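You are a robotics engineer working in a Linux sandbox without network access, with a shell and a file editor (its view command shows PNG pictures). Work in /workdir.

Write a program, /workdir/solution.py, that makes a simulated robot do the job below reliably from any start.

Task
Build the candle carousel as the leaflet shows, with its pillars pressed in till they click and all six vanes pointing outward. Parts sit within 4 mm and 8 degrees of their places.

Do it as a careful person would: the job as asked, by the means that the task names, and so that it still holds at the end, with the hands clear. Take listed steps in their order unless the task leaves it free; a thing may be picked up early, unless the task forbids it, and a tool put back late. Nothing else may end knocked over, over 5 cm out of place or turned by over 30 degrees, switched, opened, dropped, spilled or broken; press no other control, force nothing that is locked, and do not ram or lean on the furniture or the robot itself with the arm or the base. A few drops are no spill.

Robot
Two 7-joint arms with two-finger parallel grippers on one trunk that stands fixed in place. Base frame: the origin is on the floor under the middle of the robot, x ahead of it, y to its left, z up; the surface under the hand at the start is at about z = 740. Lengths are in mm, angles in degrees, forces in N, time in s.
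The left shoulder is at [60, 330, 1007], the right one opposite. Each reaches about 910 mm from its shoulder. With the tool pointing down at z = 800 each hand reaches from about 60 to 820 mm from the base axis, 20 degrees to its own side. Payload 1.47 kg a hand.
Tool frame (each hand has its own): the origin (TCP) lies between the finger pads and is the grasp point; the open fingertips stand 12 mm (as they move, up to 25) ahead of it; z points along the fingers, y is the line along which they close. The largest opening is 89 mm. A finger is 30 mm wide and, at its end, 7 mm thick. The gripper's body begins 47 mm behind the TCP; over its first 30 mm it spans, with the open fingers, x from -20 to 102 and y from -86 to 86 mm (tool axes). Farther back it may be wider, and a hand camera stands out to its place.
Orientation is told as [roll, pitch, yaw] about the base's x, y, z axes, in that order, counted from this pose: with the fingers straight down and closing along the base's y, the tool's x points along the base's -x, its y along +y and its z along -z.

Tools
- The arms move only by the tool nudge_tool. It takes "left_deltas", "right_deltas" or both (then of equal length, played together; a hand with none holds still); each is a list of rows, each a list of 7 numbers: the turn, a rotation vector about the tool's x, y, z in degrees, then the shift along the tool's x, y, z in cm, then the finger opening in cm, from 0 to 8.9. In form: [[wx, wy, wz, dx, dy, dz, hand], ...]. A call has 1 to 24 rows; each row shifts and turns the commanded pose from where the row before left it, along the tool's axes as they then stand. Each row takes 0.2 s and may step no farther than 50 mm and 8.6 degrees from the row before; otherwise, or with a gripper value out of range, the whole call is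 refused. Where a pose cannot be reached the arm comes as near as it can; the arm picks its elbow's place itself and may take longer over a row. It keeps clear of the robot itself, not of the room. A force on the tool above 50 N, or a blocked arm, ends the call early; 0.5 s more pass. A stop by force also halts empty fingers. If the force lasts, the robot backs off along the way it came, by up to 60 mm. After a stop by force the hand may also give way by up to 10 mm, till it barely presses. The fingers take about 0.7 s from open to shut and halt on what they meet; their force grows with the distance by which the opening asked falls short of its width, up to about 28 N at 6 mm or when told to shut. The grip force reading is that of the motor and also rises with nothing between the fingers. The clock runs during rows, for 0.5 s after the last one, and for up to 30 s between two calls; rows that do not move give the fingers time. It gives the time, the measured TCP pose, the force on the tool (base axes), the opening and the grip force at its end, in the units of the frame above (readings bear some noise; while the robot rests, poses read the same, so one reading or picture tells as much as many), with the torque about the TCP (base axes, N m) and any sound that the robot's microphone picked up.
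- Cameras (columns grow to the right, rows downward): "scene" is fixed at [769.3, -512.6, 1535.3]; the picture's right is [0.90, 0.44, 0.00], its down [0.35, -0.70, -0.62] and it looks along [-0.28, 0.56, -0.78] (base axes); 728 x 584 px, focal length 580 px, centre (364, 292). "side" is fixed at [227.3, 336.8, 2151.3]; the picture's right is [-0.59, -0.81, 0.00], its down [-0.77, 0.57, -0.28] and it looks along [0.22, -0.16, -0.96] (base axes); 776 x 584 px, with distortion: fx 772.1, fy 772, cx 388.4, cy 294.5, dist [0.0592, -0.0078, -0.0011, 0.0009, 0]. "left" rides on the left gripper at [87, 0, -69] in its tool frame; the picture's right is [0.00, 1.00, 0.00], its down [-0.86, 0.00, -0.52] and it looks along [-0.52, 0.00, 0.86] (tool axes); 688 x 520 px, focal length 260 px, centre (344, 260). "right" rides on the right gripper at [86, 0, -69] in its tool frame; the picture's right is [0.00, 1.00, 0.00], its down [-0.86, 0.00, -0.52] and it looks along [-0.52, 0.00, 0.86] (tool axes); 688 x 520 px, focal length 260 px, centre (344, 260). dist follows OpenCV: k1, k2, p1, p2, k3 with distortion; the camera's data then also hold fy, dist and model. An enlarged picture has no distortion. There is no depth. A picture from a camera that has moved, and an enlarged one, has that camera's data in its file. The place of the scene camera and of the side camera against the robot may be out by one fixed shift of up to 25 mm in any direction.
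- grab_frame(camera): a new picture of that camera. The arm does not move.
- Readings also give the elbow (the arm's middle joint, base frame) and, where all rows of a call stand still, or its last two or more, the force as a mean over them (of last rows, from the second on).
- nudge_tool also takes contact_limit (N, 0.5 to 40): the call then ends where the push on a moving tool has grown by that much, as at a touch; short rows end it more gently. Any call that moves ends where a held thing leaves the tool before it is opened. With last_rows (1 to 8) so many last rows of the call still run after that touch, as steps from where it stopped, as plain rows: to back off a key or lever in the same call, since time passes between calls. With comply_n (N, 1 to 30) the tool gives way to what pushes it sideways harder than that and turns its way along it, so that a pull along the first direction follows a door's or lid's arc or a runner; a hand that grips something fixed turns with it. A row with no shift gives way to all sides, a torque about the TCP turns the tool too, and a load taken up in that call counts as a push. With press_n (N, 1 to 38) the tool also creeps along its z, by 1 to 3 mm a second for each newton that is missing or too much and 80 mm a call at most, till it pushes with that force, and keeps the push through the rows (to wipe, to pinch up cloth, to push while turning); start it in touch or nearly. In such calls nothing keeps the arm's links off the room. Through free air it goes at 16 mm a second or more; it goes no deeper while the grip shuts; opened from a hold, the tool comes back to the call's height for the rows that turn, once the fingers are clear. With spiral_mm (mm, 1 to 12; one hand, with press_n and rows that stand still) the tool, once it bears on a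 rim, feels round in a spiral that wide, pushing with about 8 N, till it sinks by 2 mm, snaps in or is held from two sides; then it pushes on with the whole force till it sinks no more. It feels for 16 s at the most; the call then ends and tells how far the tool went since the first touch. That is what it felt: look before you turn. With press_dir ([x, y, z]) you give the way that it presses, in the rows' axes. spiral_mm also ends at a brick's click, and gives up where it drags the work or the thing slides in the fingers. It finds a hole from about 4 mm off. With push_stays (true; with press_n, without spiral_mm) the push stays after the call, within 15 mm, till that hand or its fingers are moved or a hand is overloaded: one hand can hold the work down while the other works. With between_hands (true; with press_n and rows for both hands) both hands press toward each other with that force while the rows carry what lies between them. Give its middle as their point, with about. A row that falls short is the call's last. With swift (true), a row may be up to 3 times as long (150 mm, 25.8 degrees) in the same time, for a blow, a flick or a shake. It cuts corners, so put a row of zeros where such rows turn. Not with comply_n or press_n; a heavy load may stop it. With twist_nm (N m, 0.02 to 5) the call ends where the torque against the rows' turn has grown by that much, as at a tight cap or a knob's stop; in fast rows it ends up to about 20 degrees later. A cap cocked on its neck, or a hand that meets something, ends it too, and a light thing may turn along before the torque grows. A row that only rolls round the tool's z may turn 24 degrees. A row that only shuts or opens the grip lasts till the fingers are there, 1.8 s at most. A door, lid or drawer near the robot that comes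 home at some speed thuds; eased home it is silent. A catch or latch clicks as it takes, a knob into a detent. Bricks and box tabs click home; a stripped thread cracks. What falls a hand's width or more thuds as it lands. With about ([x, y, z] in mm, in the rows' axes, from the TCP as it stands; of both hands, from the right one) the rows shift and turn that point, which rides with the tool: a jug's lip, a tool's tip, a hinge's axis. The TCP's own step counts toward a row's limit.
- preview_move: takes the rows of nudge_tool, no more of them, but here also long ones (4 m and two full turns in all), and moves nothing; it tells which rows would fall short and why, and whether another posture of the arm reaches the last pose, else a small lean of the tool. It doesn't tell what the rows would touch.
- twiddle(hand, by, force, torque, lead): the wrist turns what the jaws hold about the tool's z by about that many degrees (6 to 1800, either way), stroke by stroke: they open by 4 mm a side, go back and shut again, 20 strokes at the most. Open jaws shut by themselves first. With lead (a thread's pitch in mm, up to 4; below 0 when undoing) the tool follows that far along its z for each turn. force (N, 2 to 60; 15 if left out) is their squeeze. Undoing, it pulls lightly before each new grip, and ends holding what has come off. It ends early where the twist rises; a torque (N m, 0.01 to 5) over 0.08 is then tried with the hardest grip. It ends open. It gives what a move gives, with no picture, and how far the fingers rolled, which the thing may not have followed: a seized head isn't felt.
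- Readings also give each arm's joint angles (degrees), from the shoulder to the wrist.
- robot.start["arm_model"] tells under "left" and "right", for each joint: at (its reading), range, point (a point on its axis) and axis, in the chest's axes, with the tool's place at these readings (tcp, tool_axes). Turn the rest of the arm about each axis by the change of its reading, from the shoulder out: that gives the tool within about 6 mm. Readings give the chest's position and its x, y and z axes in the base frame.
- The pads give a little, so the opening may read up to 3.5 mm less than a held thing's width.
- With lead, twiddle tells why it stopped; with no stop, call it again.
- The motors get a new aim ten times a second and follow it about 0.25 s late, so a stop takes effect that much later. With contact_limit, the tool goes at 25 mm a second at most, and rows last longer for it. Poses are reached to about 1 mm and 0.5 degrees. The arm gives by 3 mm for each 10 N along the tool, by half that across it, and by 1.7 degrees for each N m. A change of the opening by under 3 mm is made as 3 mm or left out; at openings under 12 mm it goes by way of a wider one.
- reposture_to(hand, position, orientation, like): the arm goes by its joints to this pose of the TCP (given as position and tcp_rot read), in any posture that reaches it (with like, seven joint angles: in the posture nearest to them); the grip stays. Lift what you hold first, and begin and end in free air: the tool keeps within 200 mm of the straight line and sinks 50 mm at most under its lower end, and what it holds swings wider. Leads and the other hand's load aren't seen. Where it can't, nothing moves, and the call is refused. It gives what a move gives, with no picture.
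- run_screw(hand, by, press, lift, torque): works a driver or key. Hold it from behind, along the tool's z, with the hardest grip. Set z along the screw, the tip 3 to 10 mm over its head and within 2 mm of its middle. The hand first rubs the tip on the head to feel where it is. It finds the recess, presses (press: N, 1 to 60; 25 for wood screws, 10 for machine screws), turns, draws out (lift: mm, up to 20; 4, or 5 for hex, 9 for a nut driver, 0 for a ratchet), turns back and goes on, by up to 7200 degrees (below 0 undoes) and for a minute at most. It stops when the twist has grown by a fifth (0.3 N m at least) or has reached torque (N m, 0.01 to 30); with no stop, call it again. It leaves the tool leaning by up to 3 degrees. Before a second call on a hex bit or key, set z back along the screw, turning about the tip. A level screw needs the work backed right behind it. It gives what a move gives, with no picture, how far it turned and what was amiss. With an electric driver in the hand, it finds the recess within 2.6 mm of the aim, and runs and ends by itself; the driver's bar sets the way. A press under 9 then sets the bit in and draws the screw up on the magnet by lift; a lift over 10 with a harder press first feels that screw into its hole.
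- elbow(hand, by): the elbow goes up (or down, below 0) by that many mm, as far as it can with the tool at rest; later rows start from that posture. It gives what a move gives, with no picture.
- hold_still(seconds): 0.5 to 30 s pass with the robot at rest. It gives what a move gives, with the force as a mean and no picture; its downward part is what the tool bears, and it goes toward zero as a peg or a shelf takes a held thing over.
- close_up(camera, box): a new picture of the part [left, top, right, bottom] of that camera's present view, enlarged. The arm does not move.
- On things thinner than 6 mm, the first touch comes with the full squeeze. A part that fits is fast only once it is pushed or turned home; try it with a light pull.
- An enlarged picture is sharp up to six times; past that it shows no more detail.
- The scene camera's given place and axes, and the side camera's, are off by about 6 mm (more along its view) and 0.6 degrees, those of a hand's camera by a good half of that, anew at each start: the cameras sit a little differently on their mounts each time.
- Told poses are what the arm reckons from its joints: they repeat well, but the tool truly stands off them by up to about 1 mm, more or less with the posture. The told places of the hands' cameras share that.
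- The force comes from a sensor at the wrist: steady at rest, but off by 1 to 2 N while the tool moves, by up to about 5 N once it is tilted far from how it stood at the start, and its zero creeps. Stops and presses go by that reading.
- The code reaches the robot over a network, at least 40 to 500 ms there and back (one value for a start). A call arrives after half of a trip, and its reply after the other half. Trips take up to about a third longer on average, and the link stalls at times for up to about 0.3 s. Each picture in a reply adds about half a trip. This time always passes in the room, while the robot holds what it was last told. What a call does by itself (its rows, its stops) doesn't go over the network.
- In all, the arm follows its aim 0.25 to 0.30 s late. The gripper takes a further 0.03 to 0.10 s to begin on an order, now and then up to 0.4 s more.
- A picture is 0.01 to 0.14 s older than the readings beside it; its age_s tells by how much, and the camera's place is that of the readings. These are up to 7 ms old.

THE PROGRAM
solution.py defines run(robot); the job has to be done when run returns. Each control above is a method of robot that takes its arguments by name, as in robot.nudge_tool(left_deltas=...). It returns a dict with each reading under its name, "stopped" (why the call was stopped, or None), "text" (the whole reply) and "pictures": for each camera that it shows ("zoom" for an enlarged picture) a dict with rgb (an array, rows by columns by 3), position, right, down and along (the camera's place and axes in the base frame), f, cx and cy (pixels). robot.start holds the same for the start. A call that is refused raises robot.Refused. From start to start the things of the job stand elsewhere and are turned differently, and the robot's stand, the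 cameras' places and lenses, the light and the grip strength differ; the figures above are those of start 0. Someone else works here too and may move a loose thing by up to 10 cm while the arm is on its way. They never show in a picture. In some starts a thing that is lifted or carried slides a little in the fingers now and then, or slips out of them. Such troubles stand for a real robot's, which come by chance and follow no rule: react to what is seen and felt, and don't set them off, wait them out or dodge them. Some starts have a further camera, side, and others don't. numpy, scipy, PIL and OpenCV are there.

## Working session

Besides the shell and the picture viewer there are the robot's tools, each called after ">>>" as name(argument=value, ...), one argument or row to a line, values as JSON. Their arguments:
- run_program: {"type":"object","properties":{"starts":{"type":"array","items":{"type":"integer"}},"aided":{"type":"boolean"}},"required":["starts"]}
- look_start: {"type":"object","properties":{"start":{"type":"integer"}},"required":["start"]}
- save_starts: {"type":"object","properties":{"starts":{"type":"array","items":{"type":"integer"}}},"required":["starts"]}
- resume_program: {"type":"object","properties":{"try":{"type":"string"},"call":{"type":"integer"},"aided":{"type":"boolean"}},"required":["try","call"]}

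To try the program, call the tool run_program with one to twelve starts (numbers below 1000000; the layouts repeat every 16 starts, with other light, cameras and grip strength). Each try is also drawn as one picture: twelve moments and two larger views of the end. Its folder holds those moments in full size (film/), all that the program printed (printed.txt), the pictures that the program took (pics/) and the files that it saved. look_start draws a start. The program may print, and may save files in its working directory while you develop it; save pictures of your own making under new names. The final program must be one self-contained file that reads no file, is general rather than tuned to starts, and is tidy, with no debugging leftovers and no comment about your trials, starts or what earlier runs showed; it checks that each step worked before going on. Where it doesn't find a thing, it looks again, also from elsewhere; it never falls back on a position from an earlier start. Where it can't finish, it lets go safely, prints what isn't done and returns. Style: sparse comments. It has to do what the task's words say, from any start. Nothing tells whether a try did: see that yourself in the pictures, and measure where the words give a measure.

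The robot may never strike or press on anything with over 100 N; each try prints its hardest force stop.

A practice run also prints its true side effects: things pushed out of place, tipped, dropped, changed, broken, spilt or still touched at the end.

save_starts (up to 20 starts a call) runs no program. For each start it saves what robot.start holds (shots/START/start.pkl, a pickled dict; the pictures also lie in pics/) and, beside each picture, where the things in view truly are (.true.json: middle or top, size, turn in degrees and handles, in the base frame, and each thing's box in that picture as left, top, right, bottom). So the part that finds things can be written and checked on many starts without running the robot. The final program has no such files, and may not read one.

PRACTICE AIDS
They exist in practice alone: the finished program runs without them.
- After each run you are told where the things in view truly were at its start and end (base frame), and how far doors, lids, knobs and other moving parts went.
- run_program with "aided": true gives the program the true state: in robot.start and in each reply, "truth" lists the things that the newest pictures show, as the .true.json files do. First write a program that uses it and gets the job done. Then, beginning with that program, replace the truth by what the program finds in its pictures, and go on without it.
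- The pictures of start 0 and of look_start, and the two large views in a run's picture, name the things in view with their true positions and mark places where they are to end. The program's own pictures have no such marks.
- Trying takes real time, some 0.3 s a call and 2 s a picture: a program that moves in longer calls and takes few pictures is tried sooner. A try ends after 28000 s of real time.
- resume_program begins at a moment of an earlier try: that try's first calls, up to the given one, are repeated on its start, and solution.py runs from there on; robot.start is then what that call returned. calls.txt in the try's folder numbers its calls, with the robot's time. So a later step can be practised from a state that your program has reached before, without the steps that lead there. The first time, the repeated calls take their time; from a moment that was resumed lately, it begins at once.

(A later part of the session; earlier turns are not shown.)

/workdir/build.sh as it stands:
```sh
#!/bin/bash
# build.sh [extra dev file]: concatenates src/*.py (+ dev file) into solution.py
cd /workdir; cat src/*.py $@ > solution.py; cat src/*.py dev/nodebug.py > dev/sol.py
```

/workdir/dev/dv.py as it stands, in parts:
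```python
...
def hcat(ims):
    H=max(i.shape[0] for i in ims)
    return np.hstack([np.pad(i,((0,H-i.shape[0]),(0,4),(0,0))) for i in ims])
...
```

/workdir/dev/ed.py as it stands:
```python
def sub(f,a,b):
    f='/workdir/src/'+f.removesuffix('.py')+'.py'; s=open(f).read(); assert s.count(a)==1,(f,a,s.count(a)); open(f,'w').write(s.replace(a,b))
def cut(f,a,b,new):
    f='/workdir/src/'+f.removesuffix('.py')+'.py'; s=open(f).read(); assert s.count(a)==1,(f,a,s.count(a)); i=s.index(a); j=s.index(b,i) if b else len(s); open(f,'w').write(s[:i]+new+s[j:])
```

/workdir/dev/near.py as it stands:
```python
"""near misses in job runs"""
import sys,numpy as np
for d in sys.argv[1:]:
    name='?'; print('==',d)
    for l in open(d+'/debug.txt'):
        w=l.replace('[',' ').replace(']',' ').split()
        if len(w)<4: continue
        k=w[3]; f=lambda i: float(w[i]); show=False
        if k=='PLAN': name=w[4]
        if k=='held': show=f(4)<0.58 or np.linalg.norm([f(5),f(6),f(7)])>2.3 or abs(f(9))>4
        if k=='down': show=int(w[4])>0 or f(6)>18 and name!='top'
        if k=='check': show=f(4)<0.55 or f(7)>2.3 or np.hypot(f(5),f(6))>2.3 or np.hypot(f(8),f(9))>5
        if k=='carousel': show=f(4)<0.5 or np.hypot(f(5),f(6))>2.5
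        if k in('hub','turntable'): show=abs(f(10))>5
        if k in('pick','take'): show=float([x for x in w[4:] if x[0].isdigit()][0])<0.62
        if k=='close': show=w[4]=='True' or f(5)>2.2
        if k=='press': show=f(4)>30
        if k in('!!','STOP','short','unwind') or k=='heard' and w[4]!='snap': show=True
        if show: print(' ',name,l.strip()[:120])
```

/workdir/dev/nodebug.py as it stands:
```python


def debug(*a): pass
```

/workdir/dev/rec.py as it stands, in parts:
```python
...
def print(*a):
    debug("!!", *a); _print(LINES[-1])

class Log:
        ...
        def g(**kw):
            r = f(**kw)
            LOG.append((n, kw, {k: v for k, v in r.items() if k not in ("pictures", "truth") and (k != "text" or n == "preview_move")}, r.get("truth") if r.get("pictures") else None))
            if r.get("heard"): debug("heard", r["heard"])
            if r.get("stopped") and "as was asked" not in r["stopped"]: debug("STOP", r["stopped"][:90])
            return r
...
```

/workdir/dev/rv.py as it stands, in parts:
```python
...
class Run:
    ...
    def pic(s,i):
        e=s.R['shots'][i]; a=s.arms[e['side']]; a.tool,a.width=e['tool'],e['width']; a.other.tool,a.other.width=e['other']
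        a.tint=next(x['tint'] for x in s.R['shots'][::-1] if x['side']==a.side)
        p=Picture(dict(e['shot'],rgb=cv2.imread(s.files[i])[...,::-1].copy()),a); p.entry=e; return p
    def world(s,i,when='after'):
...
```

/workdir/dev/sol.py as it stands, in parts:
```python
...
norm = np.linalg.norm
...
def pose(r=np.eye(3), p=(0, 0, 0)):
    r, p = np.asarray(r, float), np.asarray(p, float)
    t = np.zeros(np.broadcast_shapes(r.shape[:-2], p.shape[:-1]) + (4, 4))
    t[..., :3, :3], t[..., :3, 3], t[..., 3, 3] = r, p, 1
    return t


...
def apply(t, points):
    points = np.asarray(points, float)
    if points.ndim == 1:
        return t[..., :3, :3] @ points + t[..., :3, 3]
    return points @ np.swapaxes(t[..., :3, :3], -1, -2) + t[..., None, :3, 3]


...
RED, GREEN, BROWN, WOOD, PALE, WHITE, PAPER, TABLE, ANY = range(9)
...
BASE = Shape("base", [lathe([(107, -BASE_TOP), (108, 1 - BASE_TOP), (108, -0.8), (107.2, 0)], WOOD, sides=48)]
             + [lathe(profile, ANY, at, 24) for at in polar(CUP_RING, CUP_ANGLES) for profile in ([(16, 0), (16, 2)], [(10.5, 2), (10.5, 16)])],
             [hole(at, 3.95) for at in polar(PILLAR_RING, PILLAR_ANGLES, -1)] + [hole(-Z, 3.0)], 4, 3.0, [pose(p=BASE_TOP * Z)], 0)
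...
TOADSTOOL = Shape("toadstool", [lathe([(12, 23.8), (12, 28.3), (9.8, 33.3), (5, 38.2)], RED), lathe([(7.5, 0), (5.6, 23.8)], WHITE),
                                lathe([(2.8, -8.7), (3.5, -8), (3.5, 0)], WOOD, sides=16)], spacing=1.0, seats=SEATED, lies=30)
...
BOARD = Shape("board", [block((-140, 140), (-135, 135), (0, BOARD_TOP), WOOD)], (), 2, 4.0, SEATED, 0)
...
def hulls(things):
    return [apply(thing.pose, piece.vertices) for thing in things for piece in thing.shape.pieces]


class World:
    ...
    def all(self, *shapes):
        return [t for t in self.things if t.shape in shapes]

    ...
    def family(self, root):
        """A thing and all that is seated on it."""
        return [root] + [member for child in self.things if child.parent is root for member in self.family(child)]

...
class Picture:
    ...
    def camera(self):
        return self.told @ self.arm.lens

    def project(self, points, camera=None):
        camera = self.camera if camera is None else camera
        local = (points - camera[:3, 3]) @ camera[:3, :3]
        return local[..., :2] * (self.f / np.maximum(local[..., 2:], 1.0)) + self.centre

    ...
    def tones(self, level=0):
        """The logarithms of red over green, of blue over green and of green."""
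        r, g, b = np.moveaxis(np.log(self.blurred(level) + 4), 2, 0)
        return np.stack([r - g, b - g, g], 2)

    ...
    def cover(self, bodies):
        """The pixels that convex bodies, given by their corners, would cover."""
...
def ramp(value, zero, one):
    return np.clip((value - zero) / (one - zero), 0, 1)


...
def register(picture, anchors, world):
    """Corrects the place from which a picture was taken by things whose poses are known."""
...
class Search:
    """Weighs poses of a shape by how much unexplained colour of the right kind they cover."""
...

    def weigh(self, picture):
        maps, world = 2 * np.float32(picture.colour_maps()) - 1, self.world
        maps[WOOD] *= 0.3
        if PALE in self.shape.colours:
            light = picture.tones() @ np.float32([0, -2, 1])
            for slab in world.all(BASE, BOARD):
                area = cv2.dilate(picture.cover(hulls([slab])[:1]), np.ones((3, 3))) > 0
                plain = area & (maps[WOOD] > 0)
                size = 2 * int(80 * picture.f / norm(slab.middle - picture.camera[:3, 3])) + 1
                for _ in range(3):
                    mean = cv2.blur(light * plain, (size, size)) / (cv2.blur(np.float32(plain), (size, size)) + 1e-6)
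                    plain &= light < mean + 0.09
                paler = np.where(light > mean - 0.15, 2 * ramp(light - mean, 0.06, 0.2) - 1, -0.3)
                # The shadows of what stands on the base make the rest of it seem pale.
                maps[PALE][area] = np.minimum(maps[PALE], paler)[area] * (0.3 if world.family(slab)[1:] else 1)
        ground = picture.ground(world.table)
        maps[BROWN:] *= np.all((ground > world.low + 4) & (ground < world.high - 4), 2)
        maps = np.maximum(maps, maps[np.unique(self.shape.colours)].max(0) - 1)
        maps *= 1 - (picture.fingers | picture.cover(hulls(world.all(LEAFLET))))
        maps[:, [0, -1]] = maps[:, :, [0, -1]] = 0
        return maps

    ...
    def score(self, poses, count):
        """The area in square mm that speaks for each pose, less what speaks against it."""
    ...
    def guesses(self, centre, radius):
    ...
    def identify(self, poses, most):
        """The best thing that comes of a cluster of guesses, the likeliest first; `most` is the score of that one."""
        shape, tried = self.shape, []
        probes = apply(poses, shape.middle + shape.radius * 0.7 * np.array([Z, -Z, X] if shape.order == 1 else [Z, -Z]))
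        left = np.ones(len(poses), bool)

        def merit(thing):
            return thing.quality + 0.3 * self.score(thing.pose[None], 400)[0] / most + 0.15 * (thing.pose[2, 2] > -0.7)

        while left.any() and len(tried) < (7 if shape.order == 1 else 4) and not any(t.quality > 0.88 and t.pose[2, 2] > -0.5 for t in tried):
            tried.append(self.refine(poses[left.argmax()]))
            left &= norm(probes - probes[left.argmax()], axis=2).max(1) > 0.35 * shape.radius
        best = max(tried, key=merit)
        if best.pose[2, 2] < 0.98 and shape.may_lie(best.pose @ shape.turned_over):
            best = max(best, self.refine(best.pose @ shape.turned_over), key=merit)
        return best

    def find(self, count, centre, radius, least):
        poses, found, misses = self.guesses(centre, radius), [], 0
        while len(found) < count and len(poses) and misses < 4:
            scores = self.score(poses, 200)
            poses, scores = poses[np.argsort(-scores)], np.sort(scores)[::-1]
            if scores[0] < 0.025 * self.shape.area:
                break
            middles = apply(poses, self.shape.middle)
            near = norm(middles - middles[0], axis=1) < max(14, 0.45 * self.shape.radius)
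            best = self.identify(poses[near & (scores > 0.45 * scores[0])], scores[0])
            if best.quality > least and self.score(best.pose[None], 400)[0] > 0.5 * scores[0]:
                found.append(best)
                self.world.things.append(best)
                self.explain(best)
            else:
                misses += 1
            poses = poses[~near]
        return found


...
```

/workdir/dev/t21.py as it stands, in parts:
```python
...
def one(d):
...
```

View /workdir/v/a.png

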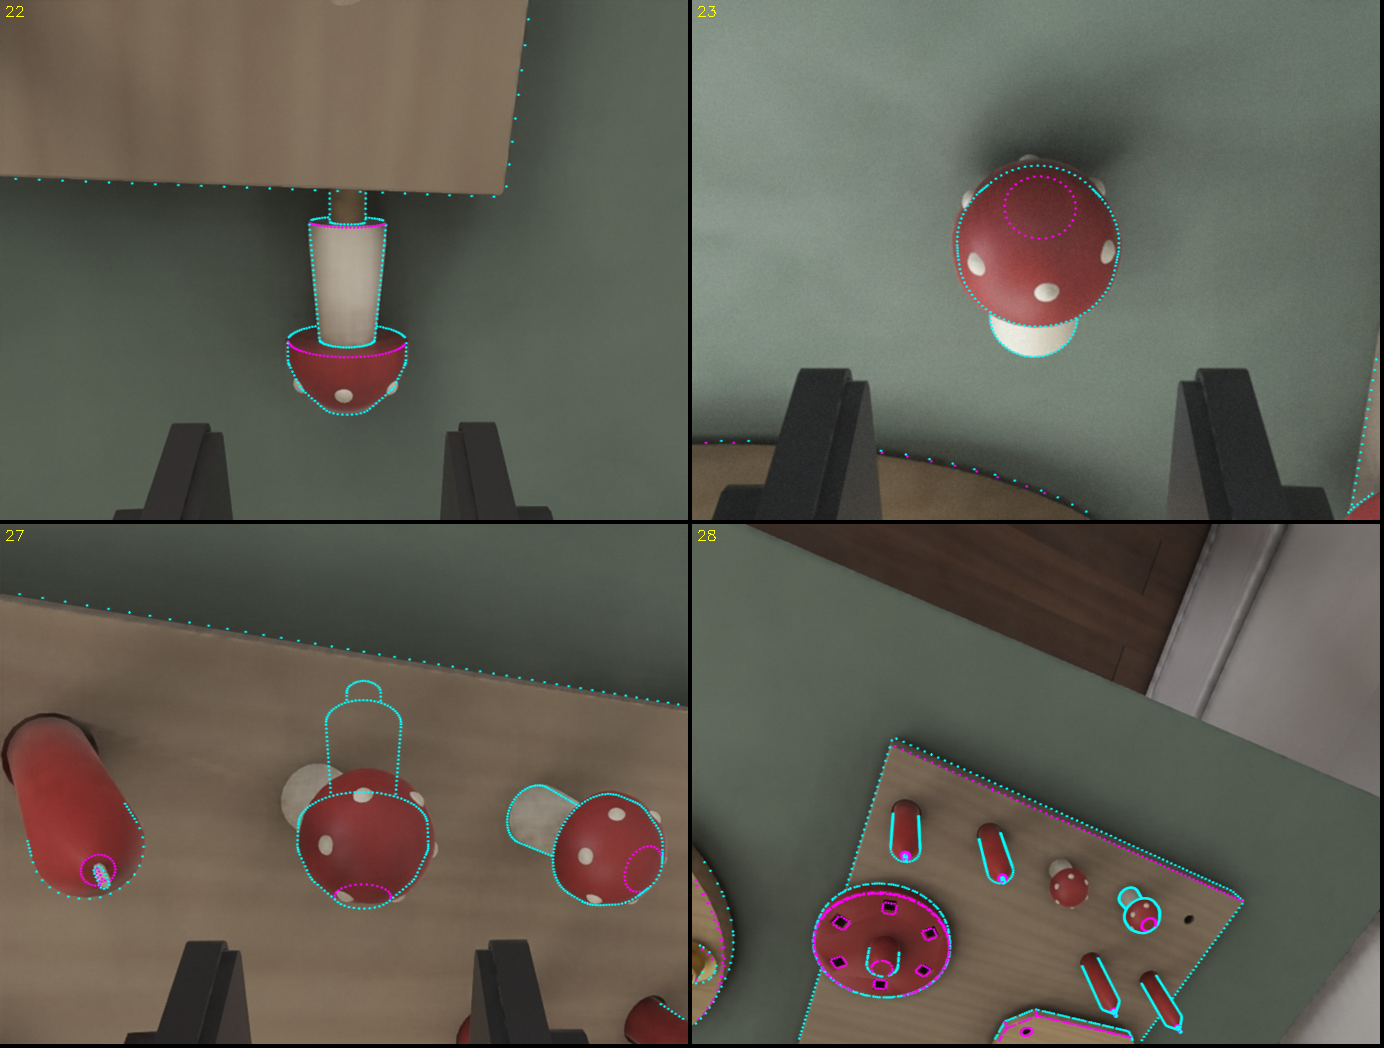

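```bash
cd /workdir/dev && cat > t26.py <<'EOF'
from rv import *
r=Run(22,36)
_ref=Search.refine
def ref(self,at):
    t=_ref(self,at); print('   refine z0 %.2f'%at[2,2],at[:3,3],'-> z %.2f'%t.pose[2,2],t.pose[:3,3],'q %.2f'%t.quality,'score %.0f'%self.score(t.pose[None],400)[0]); return t
Search.refine=ref
for idx in ([28,29],[30,31,32]):
    w=r.world(idx[0],'before'); pics=[r.pic(i) for i in idx]
    for p in pics: register(p,w.all(BASE,BOARD),w)
    print(idx); print([ (t.quality,t.pose[:3,3]) for t in Search(TOADSTOOL,pics,w).find(1,(535,245),260,0.6)])
ims=[]
for i in (28,29,30,31):
    p=r.pic(i); uv=p.project(np.array([533,245,775.])).astype(int); ims.append(cv2.resize(p.rgb[max(uv[1]-50,0):uv[1]+50,max(uv[0]-50,0):uv[0]+50,::-1],(340,340)))
cv2.imwrite('/workdir/v/a.png',hcat(ims))
EOF
python3 t26.py
```

```text
[28, 29]
   refine z0 0.18 [514.7  227.62 778.31] -> z 0.18 [512.56 226.47 778.56] q 0.44 score 555
   refine z0 0.18 [508.46 234.5  778.31] -> z 0.18 [510.93 228.93 778.82] q 0.44 score 540
   refine z0 1.00 [532.67 243.9  757.98] -> z 1.00 [532.71 243.86 758.35] q 0.95 score 528
[(np.float64(0.952079754300752), array([532.71, 243.86, 758.35]))]
[30, 31, 32]
   refine z0 0.18 [514.7  227.62 778.31] -> z 0.19 [513.9  225.49 778.41] q 0.50 score 492
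   refine z0 1.00 [532.67 243.9  757.98] -> z 1.00 [533.04 243.75 757.98] q 0.91 score 483
[(np.float64(0.9086815467875762), array([533.04, 243.75, 757.98]))]
```

View /workdir/v/a.png

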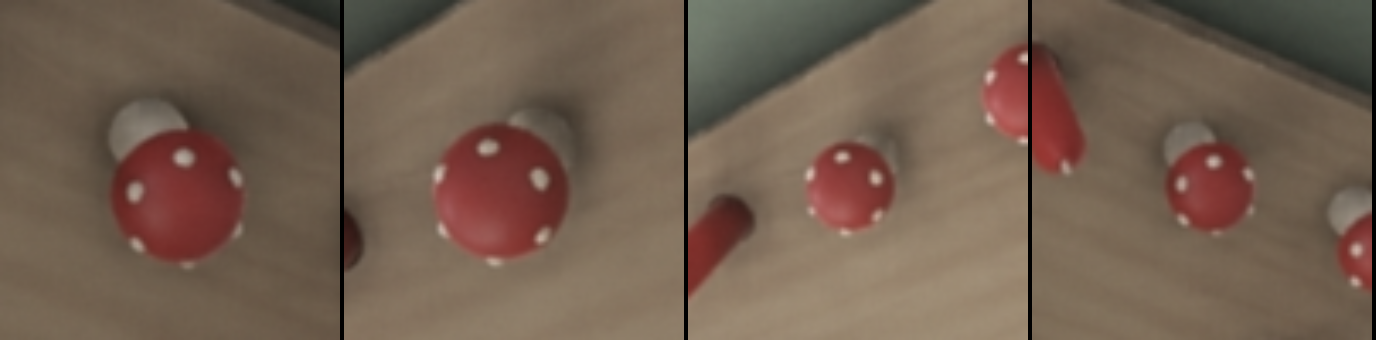

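```bash
cd /workdir/dev && cat t21.py; cat > t26.py <<'EOF'
from rv import *
r=Run(22,36)
_ref=Search.refine
def ref(self,at):
    t=_ref(self,at); print('   refine z0 %.2f'%at[2,2],at[:3,3],'-> z %.2f'%t.pose[2,2],t.pose[:3,3],'q %.2f'%t.quality,'score %.0f'%self.score(t.pose[None],400)[0]); return t
Search.refine=ref
w=r.world(27,'after'); c=min(w.all(TOADSTOOL),key=lambda t:norm(t.middle-(533,245,772))).middle
for idx in ([28,29],):
    w=r.world(idx[0],'before'); pics=[r.pic(i) for i in idx]
    for p in pics: register(p,w.all(BASE,BOARD),w)
    s=Search(TOADSTOOL,pics,w); g=s.guesses(c[:2],260); sc=s.score(g,200); up=g[:,2,2]>.99
    print(len(g),up.sum(),sc.max(),sc[up].max(initial=0))
    print(idx); print([ (t.quality,t.pose[:3,3]) for t in s.find(1,c[:2],260,0.6)])
EOF
python3 t26.py
```

```text
"""replays the part search on the surveys of job runs: t21.py [glob]"""
from rv import *
from data import NAME
import json
from multiprocessing import Pool
def one(d):
    cv2.setNumThreads(1); s=int(d.split('start')[1]); r=Run(int(d.split('/')[-1][:3]),s)
    n=next(i for i,e in enumerate(r.R['shots']) if any(t[0]=='vane' for t in e['before']))
    w=r.world(n,'before'); old=[t for t in w.things if t.shape in NAME]; w.things=[t for t in w.things if t not in old]
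    first=next(i for i in range(2,n) if r.R['shots'][i]['side']=='right')
    L,Rb=sorted(w.all(BOARD),key=lambda t:-t.middle[1])
    areas=[(L.middle,[r.pic(i) for i in (0,first-3,first-2,first-1)]),(Rb.middle,[r.pic(i) for i in (1,n-3,n-2,n-1)])]
    for _,ps in areas:
        for p in ps: register(p,w.all(BASE,BOARD),w)
    t0=time.time(); r.job.eyes.find_parts(areas); line='%s %.0fs'%(d[-11:],time.time()-t0)
    tr=json.load(open('/workdir/shots/%d/pics/000_scene.true.json'%(s%16)))['things']
    for sh,name in NAME.items():
        f=w.all(sh); line+=' | %s%s'%(name[:2],'' if len(f)==len(STEP_OF[sh].seats) else ' COUNT %d'%len(f))+' %d'%(100*min([t.quality for t in f]+[9]))
        for t in f:
            ks=[k for k in tr if name in k['name']]
            if ks:
                k=min(ks,key=lambda k:norm(k['centre']-t.middle)); e=norm(k['centre']-t.middle); dt=between(t.pose[:3,2],Z)-k['tilt']
                if (e>4 or abs(dt)>6) and not (sh is CANDLE and e>40 and abs(dt)<6): line+='(e%.0f t%.0f/%d)'%(e,between(t.pose[:3,2],Z),k['tilt'])
            elif t.pose[2,2]<.99: line+='(t%.0f)'%between(t.pose[:3,2],Z)
    return line
if __name__=='__main__':
    with Pool(2) as P:
        for l in P.imap(one,[d for d in sorted(glob.glob('/workdir/runs/'+(sys.argv[1:] or ['01[678]'])[0]+'_*')) if os.path.exists(d+'/rec.pkl')]): print(l,flush=True)
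2500 69 596.7124383115319 524.5225317495074
[28, 29]
   refine z0 0.18 [514.7  226.99 778.31] -> z 0.17 [512.65 226.17 778.68] q 0.43 score 560
   refine z0 0.18 [507.54 231.85 778.31] -> z 0.19 [512.61 226.85 778.48] q 0.45 score 557
   refine z0 0.18 [504.64 251.87 778.31] -> z 0.69 [517.21 254.21 766.05] q 0.44 score 559
   refine z0 0.18 [510.51 257.48 778.31] -> z 0.85 [524.22 254.9  761.81] q 0.46 score 567
   refine z0 -0.85 [543.31 230.58 812.31] -> z -0.85 [535.28 228.82 812.16] q 0.37 score 361
   refine z0 0.18 [514.95 266.63 778.31] -> z 0.84 [522.24 253.52 762.31] q 0.44 score 604
   refine z0 0.18 [531.98 272.5  778.31] -> z 0.56 [524.7  264.38 769.26] q 0.49 score 535
   refine z0 0.18 [514.01 260.98 765.31] -> z 0.85 [522.08 252.97 762.15] q 0.44 score 601
   refine z0 0.18 [507.01 257.48 778.31] -> z 0.60 [519.44 260.8  768.25] q 0.41 score 567
   refine z0 -0.56 [543.14 219.04 802.58] -> z -0.55 [532.34 222.15 802.29] q 0.38 score 406
   refine z0 0.18 [517.5  258.97 765.31] -> z 0.88 [522.04 250.52 761.29] q 0.38 score 584
   refine z0 0.18 [507.01 257.48 765.31] -> z 0.66 [520.16 259.2  766.26] q 0.42 score 578
   refine z0 0.18 [521.95 266.63 765.31] -> z 0.84 [523.82 255.51 761.7 ] q 0.39 score 556
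   refine z0 0.18 [529.43 275.26 765.31] -> z 0.74 [526.5  261.2  764.18] q 0.51 score 550
   refine z0 -0.74 [540.42 223.55 807.71] -> z 0.29 [526.24 217.79 772.37] q 0.38 score 504
   refine z0 0.18 [549.2  267.25 778.31] -> z 0.53 [545.93 262.7  769.68] q 0.51 score 500
   refine z0 0.18 [556.54 252.87 778.31] -> z 0.65 [552.03 248.64 767.43] q 0.58 score 494
   refine z0 0.18 [541.54 268.47 778.31] -> z 0.19 [533.65 270.96 778.46] q 0.46 score 511
   refine z0 0.18 [552.7  267.25 765.31] -> z 0.80 [540.59 259.63 760.3 ] q 0.43 score 505
   refine z0 -0.65 [508.34 238.25 806.03] -> z -0.64 [510.84 240.03 805.83] q 0.38 score 410
[]
```

```bash
cd /workdir/dev && export OPENBLAS_NUM_THREADS=1 && timeout 560 python3 t21.py '02[02]' | tee ../v/t21_before.txt
```

```text
020_start16 19s | pl 90 | tu 74 | hu 83 | pi 92 | ca 85 | to 83 | va 91
020_start26 20s | pl 89 | tu 84 | hu 86 | pi 87 | ca 88 | to 82 | va 86
020_start27 60s | pl 74 | tu 67 | hu 70 | pi 88 | ca 64 | to 52(e5 t26/0) | va 90
020_start28 16s | pl 88 | tu 87 | hu 86 | pi 93 | ca 89 | to 85 | va 91
020_start29 20s | pl 96 | tu 87 | hu 89 | pi 91 | ca 93 | to 92 | va 86
020_start30 22s | pl 91 | tu 85 | hu 83 | pi 90 | ca 85 | to 86 | va 90
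022_start31 14s | pl 88 | tu 88 | hu 87 | pi 90 | ca 90 | to 91 | va 90
022_start32 16s | pl 94 | tu 76 | hu 89 | pi 91 | ca 91 | to 88 | va 89
022_start34 17s | pl 93 | tu 87 | hu 88 | pi 92 | ca 91 | to 86 | va 81
022_start36 22s | pl 91 | tu 82 | hu 85 | pi 81 | ca 81 | to 81 | va 87
022_start37 23s | pl 94 | tu 85 | hu 88 | pi 90 | ca 85 | to 79 | va 81
022_start39 16s | pl 97 | tu 88 | hu 88 | pi 89 | ca 94 | to 89 | va 77(e3 t66/74)
```

```bash
cd /workdir/dev && python3 - <<'EOF'
from ed import *
cut('75_search','''        if PALE in self.shape.colours:
            light''','''        ground = picture.ground''','''        for slab in world.all(BASE, BOARD):
            area = cv2.dilate(picture.cover(hulls([slab])[:1]), np.ones((3, 3))) > 0
            if area.any():
                maps[WHITE][area] -= max(np.median(maps[WHITE][area]) + 0.3, 0)
            if PALE in self.shape.colours:
                paler = self.paler(picture, slab, area & (maps[WOOD] > 0))
                # The shadows of what stands on the base make the rest of it seem pale.
                maps[PALE][area] = np.minimum(maps[PALE], paler)[area] * (0.3 if world.family(slab)[1:] else 1)
''')
sub('75_search','''    def weigh(self, picture):
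''','''    @staticmethod
    def paler(picture, slab, plain):
        """How much paler each pixel is than the plain wood of the slab round it."""
        light = picture.tones() @ np.float32([0, -2, 1])
        size = 2 * int(80 * picture.f / norm(slab.middle - picture.camera[:3, 3])) + 1
        for _ in range(3):
            mean = cv2.blur(light * plain, (size, size)) / (cv2.blur(np.float32(plain), (size, size)) + 1e-6)
            plain = plain & (light < mean + 0.09)
        return np.where(light > mean - 0.15, 2 * ramp(light - mean, 0.06, 0.2) - 1, -0.3)

    def weigh(self, picture):
''')
sub('75_search','''            best = self.identify(poses[near & (scores > 0.45 * scores[0])], scores[0])
''','''            keys, likely = apply(poses, self.shape.key), scores > 0.45 * scores[0]
            standing = np.flatnonzero(likely & (poses[:, 2, 2] > 0.99) & (norm(keys - keys[0], axis=1) < 14))
            best = self.identify(poses[np.r_[0, standing[:1], np.flatnonzero(near & likely)]], scores[0])
''')
sub('75_search','''        """The best thing that comes of a cluster of guesses, the likeliest first; `most` is the score of that one."""''','''        """The best thing that comes of a cluster of guesses, taken in order; `most` is the score of the first."""''')
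EOF
cd .. && ./build.sh dev/rec.py && cd dev && export OPENBLAS_NUM_THREADS=1 && python3 t26.py && timeout 500 python3 t21.py '02[02]'
```

```text
2500 74 558.1540649861305 513.4787853339677
[28, 29]
   refine z0 0.18 [514.7  226.99 778.31] -> z 0.19 [512.73 226.93 778.54] q 0.46 score 513
   refine z0 1.00 [532.67 243.27 757.98] -> z 1.00 [532.96 243.88 758.36] q 0.95 score 507
[(np.float64(0.9469736523241172), array([532.96, 243.88, 758.36]))]
020_start16 19s | pl 90 | tu 74 | hu 83 | pi 92 | ca 85 | to 82 | va 91
020_start26 20s | pl 89 | tu 84 | hu 86 | pi 87 | ca 88 | to 82 | va 86
020_start27 48s | pl 74 | tu 67 | hu 70 | pi 88 | ca 64 | to 75 | va 90
020_start28 16s | pl 88 | tu 87 | hu 86 | pi 93 | ca 89 | to 85 | va 91
020_start29 17s | pl 96 | tu 87 | hu 89 | pi 91 | ca 93 | to 92 | va 86
020_start30 20s | pl 91 | tu 85 | hu 83 | pi 90 | ca 85 | to 86 | va 90
022_start31 13s | pl 88 | tu 88 | hu 87 | pi 90 | ca 90 | to 91 | va 90
022_start32 14s | pl 94 | tu 76 | hu 89 | pi 91 | ca 91 | to 88 | va 89
022_start34 16s | pl 93 | tu 87 | hu 88 | pi 92 | ca 91 | to 86 | va 81
022_start36 21s | pl 91 | tu 82 | hu 85 | pi 81 | ca 81 | to 81 | va 87
022_start37 23s | pl 94 | tu 85 | hu 88 | pi 90 | ca 85 | to 79 | va 81
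022_start39 16s | pl 97 | tu 88 | hu 88 | pi 89 | ca 94 | to 89 | va 77(e3 t66/74)
```

```bash
cd /workdir && cp -r src src_023
```

```text
(no output)
```

>>> run_program(
  starts=[41,43,44,46,49,51],
)

```text
start 41: the program ran to its end; ended at 1418 s after 694 calls; force stops 0; side effects: none; picture: runs/023_start41/film.png
truly, at the start (base frame, mm): carousel base middle [504.0, 135.0, 758.0], turned -87.0 degrees; green turntable middle [566.0, 321.0, 823.0], turned -93.0 degrees; red toadstool middle [410.0, 570.0, 750.0], turned 171.0 degrees; red toadstool middle [316.0, 507.0, 763.0], turned 25.0 degrees; red toadstool middle [317.0, 295.0, 763.0], turned 127.0 degrees; carousel top plate middle [554.0, 465.0, 777.0], turned -93.0 degrees; red fan hub middle [449.0, 337.0, 774.0], turned -93.0 degrees; fan vane middle [339.0, -58.0, 752.0], turned 15.0 degrees; fan vane middle [350.0, -250.0, 763.0], turned -97.0 degrees; fan vane middle [434.0, -144.0, 763.0], turned -97.0 degrees; fan vane middle [420.0, -258.0, 763.0], turned -97.0 degrees; fan vane middle [503.0, -153.0, 763.0], turned -97.0 degrees; fan vane middle [489.0, -267.0, 763.0], turned -97.0 degrees; thin red candle middle [441.0, 510.0, 779.0], turned -93.0 degrees; thin red candle middle [438.0, 452.0, 779.0], turned -93.0 degrees; thin red candle middle [368.0, 346.0, 779.0], turned -93.0 degrees
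truly, at the end (base frame, mm): carousel base middle [504.0, 135.0, 758.0], turned -87.0 degrees; green turntable middle [504.0, 134.0, 827.0], turned -144.0 degrees; red toadstool middle [521.0, 112.0, 787.0], turned -173.0 degrees; red toadstool middle [476.0, 131.0, 787.0], turned -116.0 degrees; red toadstool middle [516.0, 160.0, 787.0], turned -161.0 degrees; carousel top plate middle [504.0, 135.0, 876.0], turned 93.0 degrees; red fan hub middle [504.0, 134.0, 913.0], turned 13.0 degrees; fan vane middle [461.0, 181.0, 912.0], turned 133.0 degrees; fan vane middle [567.0, 148.0, 912.0], turned 13.0 degrees; fan vane middle [441.0, 120.0, 912.0], turned -167.0 degrees; fan vane middle [523.0, 195.0, 912.0], turned 73.0 degrees; fan vane middle [547.0, 87.0, 912.0], turned -47.0 degrees; fan vane middle [485.0, 73.0, 912.0], turned -107.0 degrees; thin red candle middle [509.0, 47.0, 797.0], turned -135.0 degrees; thin red candle middle [592.0, 139.0, 797.0], turned -101.0 degrees; thin red candle middle [416.0, 130.0, 797.0], turned 86.0 degrees
 243.9 c129 p22 !! Setback: the toadstool has to be grasped in another way
1417.5 c694 p111 !! The carousel is built.
cpu 212 pics 112 mem 441

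start 43: the program ran to its end; ended at 1244 s after 640 calls; force stops 0; side effects: none; picture: runs/023_start43/film.png
truly, at the start (base frame, mm): carousel base middle [556.0, 105.0, 758.0], turned -92.0 degrees; green turntable middle [638.0, 355.0, 823.0], turned -81.0 degrees; red toadstool middle [416.0, 503.0, 772.0], turned -81.0 degrees; red toadstool middle [367.0, 438.0, 763.0], turned -120.0 degrees; red toadstool middle [435.0, 388.0, 772.0], turned -81.0 degrees; carousel top plate middle [595.0, 494.0, 777.0], turned -81.0 degrees; red fan hub middle [521.0, 346.0, 774.0], turned -81.0 degrees; fan vane middle [393.0, -37.0, 752.0], turned 7.0 degrees; fan vane middle [379.0, -236.0, 755.0], turned -57.0 degrees; fan vane middle [483.0, -131.0, 763.0], turned -94.0 degrees; fan vane middle [475.0, -246.0, 763.0], turned -94.0 degrees; fan vane middle [553.0, -136.0, 763.0], turned -94.0 degrees; fan vane middle [544.0, -251.0, 763.0], turned -94.0 degrees; thin red candle middle [476.0, 513.0, 779.0], turned -81.0 degrees; thin red candle middle [485.0, 455.0, 779.0], turned -81.0 degrees; thin red candle middle [440.0, 337.0, 779.0], turned -81.0 degrees
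truly, at the end (base frame, mm): carousel base middle [556.0, 105.0, 758.0], turned -92.0 degrees; green turntable middle [556.0, 105.0, 827.0], turned 19.0 degrees; red toadstool middle [547.0, 131.0, 787.0], turned 39.0 degrees; red toadstool middle [583.0, 100.0, 787.0], turned -155.0 degrees; red toadstool middle [537.0, 84.0, 787.0], turned -146.0 degrees; carousel top plate middle [556.0, 105.0, 876.0], turned -2.0 degrees; red fan hub middle [556.0, 105.0, 913.0], turned -127.0 degrees; fan vane middle [581.0, 46.0, 912.0], turned -67.0 degrees; fan vane middle [492.0, 114.0, 912.0], turned 173.0 degrees; fan vane middle [517.0, 54.0, 912.0], turned -127.0 degrees; fan vane middle [619.0, 97.0, 912.0], turned -7.0 degrees; fan vane middle [531.0, 165.0, 912.0], turned 113.0 degrees; fan vane middle [595.0, 156.0, 912.0], turned 53.0 degrees; thin red candle middle [559.0, 193.0, 797.0], turned 14.0 degrees; thin red candle middle [552.0, 17.0, 797.0], turned 106.0 degrees; thin red candle middle [468.0, 109.0, 797.0], turned 169.0 degrees
1244.2 c640 p107 !! The carousel is built.
cpu 186 pics 108 mem 464

start 44: the program ran to its end; ended at 1508 s after 739 calls; force stops 0; side effects: none; picture: runs/023_start44/film.png
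truly, at the start (base frame, mm): carousel base middle [572.0, 120.0, 758.0], turned -103.0 degrees; green turntable middle [616.0, 350.0, 823.0], turned -88.0 degrees; red toadstool middle [489.0, 584.0, 750.0], turned 160.0 degrees; red toadstool middle [384.0, 615.0, 763.0], turned 41.0 degrees; red toadstool middle [377.0, 419.0, 763.0], turned 123.0 degrees; carousel top plate middle [589.0, 493.0, 777.0], turned -88.0 degrees; red fan hub middle [498.0, 355.0, 774.0], turned -88.0 degrees; fan vane middle [384.0, -157.0, 763.0], turned -81.0 degrees; fan vane middle [402.0, -270.0, 763.0], turned -81.0 degrees; fan vane middle [519.0, -51.0, 752.0], turned -15.0 degrees; fan vane middle [471.0, -259.0, 763.0], turned -81.0 degrees; fan vane middle [522.0, -135.0, 763.0], turned -81.0 degrees; fan vane middle [604.0, -347.0, 752.0], turned 158.0 degrees; thin red candle middle [473.0, 526.0, 779.0], turned -88.0 degrees; thin red candle middle [475.0, 468.0, 779.0], turned -88.0 degrees; thin red candle middle [416.0, 356.0, 779.0], turned -88.0 degrees
truly, at the end (base frame, mm): carousel base middle [572.0, 120.0, 758.0], turned -103.0 degrees; green turntable middle [572.0, 120.0, 827.0], turned 155.0 degrees; red toadstool middle [560.0, 95.0, 787.0], turned 76.0 degrees; red toadstool middle [556.0, 143.0, 787.0], turned 57.0 degrees; red toadstool middle [600.0, 122.0, 787.0], turned -178.0 degrees; carousel top plate middle [572.0, 120.0, 876.0], turned -103.0 degrees; red fan hub middle [572.0, 120.0, 913.0], turned -79.0 degrees; fan vane middle [524.0, 78.0, 912.0], turned -139.0 degrees; fan vane middle [585.0, 57.0, 912.0], turned -79.0 degrees; fan vane middle [512.0, 141.0, 912.0], turned 161.0 degrees; fan vane middle [560.0, 183.0, 912.0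], turned 101.0 degrees; fan vane middle [621.0, 163.0, 912.0], turned 41.0 degrees; fan vane middle [633.0, 100.0, 912.0], turned -19.0 degrees; thin red candle middle [658.0, 100.0, 797.0], turned 156.0 degrees; thin red candle middle [552.0, 34.0, 797.0], turned -161.0 degrees; thin red candle middle [486.0, 140.0, 797.0], turned 112.0 degrees
 247.0 c126 p22 !! Setback: the toadstool has to be grasped in another way
 319.5 c156 p25 !! Setback: the toadstool slipped out of the fingers
1508.0 c739 p117 !! The carousel is built.
cpu 180 pics 118 mem 444

start 46: the program ran to its end; ended at 1184 s after 634 calls; force stops 0; side effects: none; picture: runs/023_start46/film.png
truly, at the start (base frame, mm): carousel base middle [570.0, 144.0, 758.0], turned -81.0 degrees; green turntable middle [632.0, 365.0, 823.0], turned -93.0 degrees; red toadstool middle [402.0, 482.0, 763.0], turned 179.0 degrees; red toadstool middle [413.0, 679.0, 750.0], turned -162.0 degrees; red toadstool middle [509.0, 619.0, 763.0], turned -11.0 degrees; carousel top plate middle [618.0, 510.0, 777.0], turned -93.0 degrees; red fan hub middle [515.0, 381.0, 774.0], turned -93.0 degrees; fan vane middle [375.0, -106.0, 752.0], turned 57.0 degrees; fan vane middle [405.0, -210.0, 763.0], turned -102.0 degrees; fan vane middle [497.0, -112.0, 763.0], turned -102.0 degrees; fan vane middle [474.0, -224.0, 763.0], turned -102.0 degrees; fan vane middle [566.0, -126.0, 763.0], turned -102.0 degrees; fan vane middle [542.0, -239.0, 763.0], turned -102.0 degrees; thin red candle middle [505.0, 553.0, 779.0], turned -93.0 degrees; thin red candle middle [503.0, 495.0, 779.0], turned -93.0 degrees; thin red candle middle [434.0, 389.0, 779.0], turned -93.0 degrees
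truly, at the end (base frame, mm): carousel base middle [571.0, 144.0, 758.0], turned -81.0 degrees; green turntable middle [571.0, 143.0, 827.0], turned 89.0 degrees; red toadstool middle [584.0, 119.0, 787.0], turned 129.0 degrees; red toadstool middle [543.0, 144.0, 787.0], turned -88.0 degrees; red toadstool middle [585.0, 167.0, 787.0], turned 101.0 degrees; carousel top plate middle [571.0, 143.0, 876.0], turned -171.0 degrees; red fan hub middle [571.0, 144.0, 913.0], turned 113.0 degrees; fan vane middle [635.0, 136.0, 912.0], turned -7.0 degrees; fan vane middle [609.0, 195.0, 912.0], turned 53.0 degrees; fan vane middle [532.0, 92.0, 912.0], turned -127.0 degrees; fan vane middle [596.0, 85.0, 912.0], turned -67.0 degrees; fan vane middle [545.0, 203.0, 912.0], turned 113.0 degrees; fan vane middle [507.0, 151.0, 912.0], turned 173.0 degrees; thin red candle middle [558.0, 231.0, 797.0], turned 75.0 degrees; thin red candle middle [658.0, 157.0, 797.0], turned -89.0 degrees; thin red candle middle [484.0, 131.0, 797.0], turned 22.0 degrees
1184.1 c634 p107 !! The carousel is built.
cpu 176 pics 108 mem 434

start 49: the program ran to its end; ended at 1291 s after 671 calls; force stops 0; side effects: none; picture: runs/023_start49/film.png
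truly, at the start (base frame, mm): carousel base middle [512.0, 113.0, 758.0], turned -90.0 degrees; green turntable middle [561.0, 307.0, 823.0], turned -100.0 degrees; red toadstool middle [352.0, 555.0, 750.0], turned 78.0 degrees; red toadstool middle [307.0, 487.0, 763.0], turned -14.0 degrees; red toadstool middle [316.0, 420.0, 763.0], turned 135.0 degrees; carousel top plate middle [566.0, 452.0, 777.0], turned -100.0 degrees; red fan hub middle [447.0, 337.0, 774.0], turned -100.0 degrees; fan vane middle [330.0, -90.0, 755.0], turned -68.0 degrees; fan vane middle [366.0, -257.0, 755.0], turned -45.0 degrees; fan vane middle [443.0, -116.0, 763.0], turned -81.0 degrees; fan vane middle [461.0, -229.0, 763.0], turned -81.0 degrees; fan vane middle [540.0, -326.0, 751.0], turned 12.0 degrees; fan vane middle [531.0, -218.0, 763.0], turned -81.0 degrees; thin red candle middle [460.0, 510.0, 779.0], turned -100.0 degrees; thin red candle middle [449.0, 452.0, 779.0], turned -100.0 degrees; thin red candle middle [367.0, 355.0, 779.0], turned -100.0 degrees
truly, at the end (base frame, mm): carousel base middle [512.0, 113.0, 758.0], turned -90.0 degrees; green turntable middle [512.0, 113.0, 827.0], turned 164.0 degrees; red toadstool middle [539.0, 120.0, 787.0], turned 98.0 degrees; red toadstool middle [504.0, 86.0, 787.0], turned 8.0 degrees; red toadstool middle [492.0, 133.0, 787.0], turned -97.0 degrees; carousel top plate middle [512.0, 112.0, 876.0], turned -90.0 degrees; red fan hub middle [512.0, 113.0, 913.0], turned 114.0 degrees; fan vane middle [538.0, 55.0, 912.0], turned -66.0 degrees; fan vane middle [448.0, 120.0, 912.0], turned 174.0 degrees; fan vane middle [474.0, 62.0, 912.0], turned -126.0 degrees; fan vane middle [486.0, 172.0, 912.0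], turned 114.0 degrees; fan vane middle [550.0, 165.0, 912.0], turned 54.0 degrees; fan vane middle [576.0, 106.0, 912.0], turned -6.0 degrees; thin red candle middle [512.0, 201.0, 797.0], turned -41.0 degrees; thin red candle middle [512.0, 25.0, 797.0], turned 58.0 degrees; thin red candle middle [600.0, 114.0, 797.0], turned -114.0 degrees
1291.0 c671 p108 !! The carousel is built.
cpu 191 pics 109 mem 439

start 51: the program ran to its end; ended at 1274 s after 669 calls; force stops 0; side effects: none; picture: runs/023_start51/film.png
truly, at the start (base frame, mm): carousel base middle [591.0, 58.0, 758.0], turned -132.0 degrees; green turntable middle [735.0, 295.0, 823.0], turned -93.0 degrees; red toadstool middle [551.0, 488.0, 772.0], turned -93.0 degrees; red toadstool middle [470.0, 483.0, 763.0], turned 14.0 degrees; red toadstool middle [492.0, 388.0, 750.0], turned 89.0 degrees; carousel top plate middle [723.0, 440.0, 777.0], turned -93.0 degrees; red fan hub middle [618.0, 312.0, 774.0], turned -93.0 degrees; fan vane middle [484.0, -186.0, 755.0], turned 22.0 degrees; fan vane middle [524.0, -302.0, 763.0], turned -87.0 degrees; fan vane middle [587.0, -183.0, 763.0], turned -87.0 degrees; fan vane middle [593.0, -298.0, 763.0], turned -87.0 degrees; fan vane middle [657.0, -179.0, 763.0], turned -87.0 degrees; fan vane middle [753.0, -379.0, 755.0], turned 24.0 degrees; thin red candle middle [611.0, 484.0, 779.0], turned -93.0 degrees; thin red candle middle [607.0, 426.0, 779.0], turned -93.0 degrees; thin red candle middle [537.0, 320.0, 779.0], turned -93.0 degrees
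truly, at the end (base frame, mm): carousel base middle [591.0, 58.0, 758.0], turned -132.0 degrees; green turntable middle [591.0, 58.0, 827.0], turned -124.0 degrees; red toadstool middle [614.0, 43.0, 787.0], turned -9.0 degrees; red toadstool middle [566.0, 46.0, 787.0], turned 135.0 degrees; red toadstool middle [593.0, 86.0, 787.0], turned 129.0 degrees; carousel top plate middle [591.0, 59.0, 876.0], turned -42.0 degrees; red fan hub middle [591.0, 58.0, 913.0], turned -94.0 degrees; fan vane middle [533.0, 30.0, 912.0], turned -154.0 degrees; fan vane middle [586.0, -6.0, 912.0], turned -94.0 degrees; fan vane middle [595.0, 122.0, 912.0], turned 86.0 degrees; fan vane middle [648.0, 86.0, 912.0], turned 26.0 degrees; fan vane middle [537.0, 94.0, 912.0], turned 146.0 degrees; fan vane middle [644.0, 22.0, 912.0], turned -34.0 degrees; thin red candle middle [650.0, 124.0, 797.0], turned -171.0 degrees; thin red candle middle [532.0, -7.0, 797.0], turned 156.0 degrees; thin red candle middle [657.0, 0.0, 797.0], turned -77.0 degrees
1274.4 c669 p105 !! The carousel is built.
cpu 184 pics 106 mem 441
```

```bash
cd /workdir; python3 dev/near.py runs/023* 2>&1 | cut -c1-150; awk '$1>205 && $1<400' runs/023_start44/debug.txt | grep -v "rotor\|carousel\|turntable" | cut -c1-150; cd dev; python3 rv.py 23 44 23 24 25 26p
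```

```text
== runs/023_start41
  ? 77.6 c55 p9 short right [ 11.  34.  52.  98. -46.  59.  -1.] [ 462.  125.  898.   -0.  -15. -100.] [ 464.  126.  901.   
  toadstool 243.9 c129 p22 !! Setback: the toadstool has to be grasped in another way
  hub 998.8 c488 p78 held 0.57 [ 0.1 -0.1 -0.2] [-0.  -0.1  0.2] 1
  vane 1058.6 c513 p81 held 0.45 [-0.  -0.6 23.9] [ 0.6 -0.4  0.2] 1
  vane 1097.5 c533 p84 held 0.78 [-0.9  0.2  2.6] [-0.2 -1.9  0.4] 1
  vane 1122.3 c544 p86 held 0.78 [-0.8 -0.   2.8] [ 0.  -1.4  0.4] 1
  vane 1275.7 c621 p99 held 0.79 [ 0.2 -0.6 -2.6] [ 1.5  1.  -0.1] 2
  vane 1338.5 c651 p104 carousel 0.47 [ 0.4 -0.2 -0. ] [-0.  -0.1  0.5]
  vane 1417.5 c694 p111 !! The carousel is built.
== runs/023_start43
  vane 1048.9 c541 p92 short right [  -4.  -24.  -32.  115.   -8.   79. -114.] [ 356. -599. 1110.   -0.   -8. -100.] [ 360. -60
  vane 1143.2 c588 p99 held 0.73 [ 1.5 -0.1 -2.8] [1.8 0.5 1.3] 2
  vane 1202.6 c617 p103 held 0.62 [ 0.5 -0.4 -2.6] [1.2 0.5 0.2] 2
  vane 1244.2 c640 p107 !! The carousel is built.
== runs/023_start44
  ? 83.1 c54 p9 short right [ 15.  38.  42.  87. -42.  59. -11.] [ 535.  113.  903.    0.  -15. -100.] [ 532.  114.  901.   
  toadstool 247.0 c126 p22 !! Setback: the toadstool has to be grasped in another way
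  toadstool 319.5 c156 p25 STOP stopped in row 11 (right hand): the held thing left the tool; the commanded pose is now th
  toadstool 319.5 c156 p25 !! Setback: the toadstool slipped out of the fingers
  toadstool 383.9 c189 p30 held 0.74 [ 0.8 -0.   2.5] [-0.5 -0.7 -0.2] 2
  candle 991.1 c486 p76 down 1 True 12.62 [0.9 0.5 0.4] [ 0. -1.  0.] [-0.3 -0.3 -3.4]
  vane 1196.5 c580 p90 check 0.73 [ 0.6 -0.5  0.8] [ 1.1  7.  -4.3]
  vane 1391.1 c676 p106 held 0.44 [-0.4 -0.2 -0.3] [-0.1 -1.8  1.5] 1
  vane 1406.6 c684 p107 held 0.87 [-1.1 -1.3 -2.3] [-3.1  2.1  0.8] 2
  vane 1486.8 c728 p115 check 0.47 [-0.   0.   0.1] [-0.3 -0.5  0. ]
  vane 1501.7 c737 p117 check 0.67 [2.  1.3 1. ] [-0.8  2.   1.7]
  vane 1508.0 c739 p117 !! The carousel is built.
== runs/023_start46
  toadstool 315.1 c173 p31 held 0.65 [-0.4  0.4  3.5] [-0.6 -0.7  0.1] 1
  pillar 437.1 c231 p40 carousel 0.62 [-0.3  3.6  0.4] [-0.1  0.   0.2]
  pillar 516.5 c276 p48 held 0.59 [-0.3  0.5  3.4] [-0.1 -1.8  0.1] 1
  pillar 559.6 c299 p52 carousel 0.83 [ 1.1 -2.4  0.9] [-0.  -0.2  0.1]
  candle 821.5 c439 p75 carousel 0.86 [ 1.9  1.8 -0.1] [-0.3 -0.2 -0. ]
  vane 1177.2 c632 p107 check 0.71 [-0.3 -0.2  2.4] [ 1.   2.4 -1.1]
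  vane 1184.1 c634 p107 !! The carousel is built.
== runs/023_start49
  toadstool 343.9 c184 p30 down 1 True 5.08 [-0.6 -0.4  0.1] [0. 0. 0.] [-0.4 -0.5 -3.6]
  candle 779.0 c409 p67 held 0.66 [-0.3 -0.   3.6] [-0.  -1.2 -0. ] 1
  vane 1291.0 c671 p108 !! The carousel is built.
== runs/023_start51
  vane 1274.4 c669 p105 !! The carousel is built.
 208.8 c110 p20 down 0 True -2.79 [-0.3  0.3  2.5] [0. 0. 0.] [  0.5  -0.2 -16.8]
 213.2 c114 p21 check 0.78 [ 0.3 -0.2 -1.1] [ 0.2  0.2 -0. ]
 213.2 c114 p21 PLAN toadstool left 28.38 24.00 [484. 595. 773.  -5.  -2. 116.] False
 225.1 c118 p22 pick toadstool 0.81 [ 1.2  0.  -0. ] [ 0.4  0.2 -0.5]
 229.6 c119 p22 close False 1.35
 230.8 c120 p22 width 24.40 [0.3 0.  0.4]
 233.0 c121 p22 seating left inf
 233.0 c121 p22 handover inf
 233.0 c121 p22 set down [402.9   7.9 747.3]
 247.0 c126 p22 !! Setback: the toadstool has to be grasped in another way
 247.0 c126 p22 PLAN toadstool left 17.62 15.00 [384. 611. 793.  28.   8. -75.] True
 261.3 c131 p23 pick toadstool 0.78 [ 0.9 -1.   0.1] [0.2 0.1 0. ]
 265.7 c132 p23 close False 0.72
 267.1 c133 p23 width 14.70 [-0.2  0.2  0.4]
 269.3 c134 p23 seating left inf
 269.3 c134 p23 handover 12.80
 283.8 c141 p24 held 0.74 [-0.2 -0.1 -0.7] [0.  0.8 0.1] 1
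 288.5 c145 p25 take 0.69 [-0.2  0.1  0.6] [ 0.7  0.3 -0.1]
 293.2 c146 p25 close False 0.55
 294.6 c147 p25 width 24.80 [ 6.5 -2.8  0.5]
 299.7 c150 p25 seating right 1.32
 319.5 c156 p25 STOP stopped in row 11 (right hand): the held thing left the tool; the commanded pose is now th
 319.5 c156 p25 !! Setback: the toadstool slipped out of the fingers
 340.3 c168 p27 PLAN toadstool right 12.12 24.00 [ 460.  -30.  776.  -25.   -2. -133.] False
 356.8 c175 p28 pick toadstool 0.77 [ 1.3  0.5 -0.3] [ 0.7 -0.6  0.1]
 361.3 c176 p28 close False 0.35
 362.5 c177 p28 width 24.40 [-1.8  1.5  0.3]
 364.7 c178 p28 seating right 4.48
 373.4 c183 p29 held 0.75 [ 0.1  0.1 -0.2] [-0.1 -0.6  0.1] 1
 383.9 c189 p30 held 0.74 [ 0.8 -0.   2.5] [-0.5 -0.7 -0.2] 2
 397.7 c193 p30 down 0 True -2.62 [0.2 3.7 3.7] [0. 0. 0.] [ -0.   -0.5 -11.3]
```

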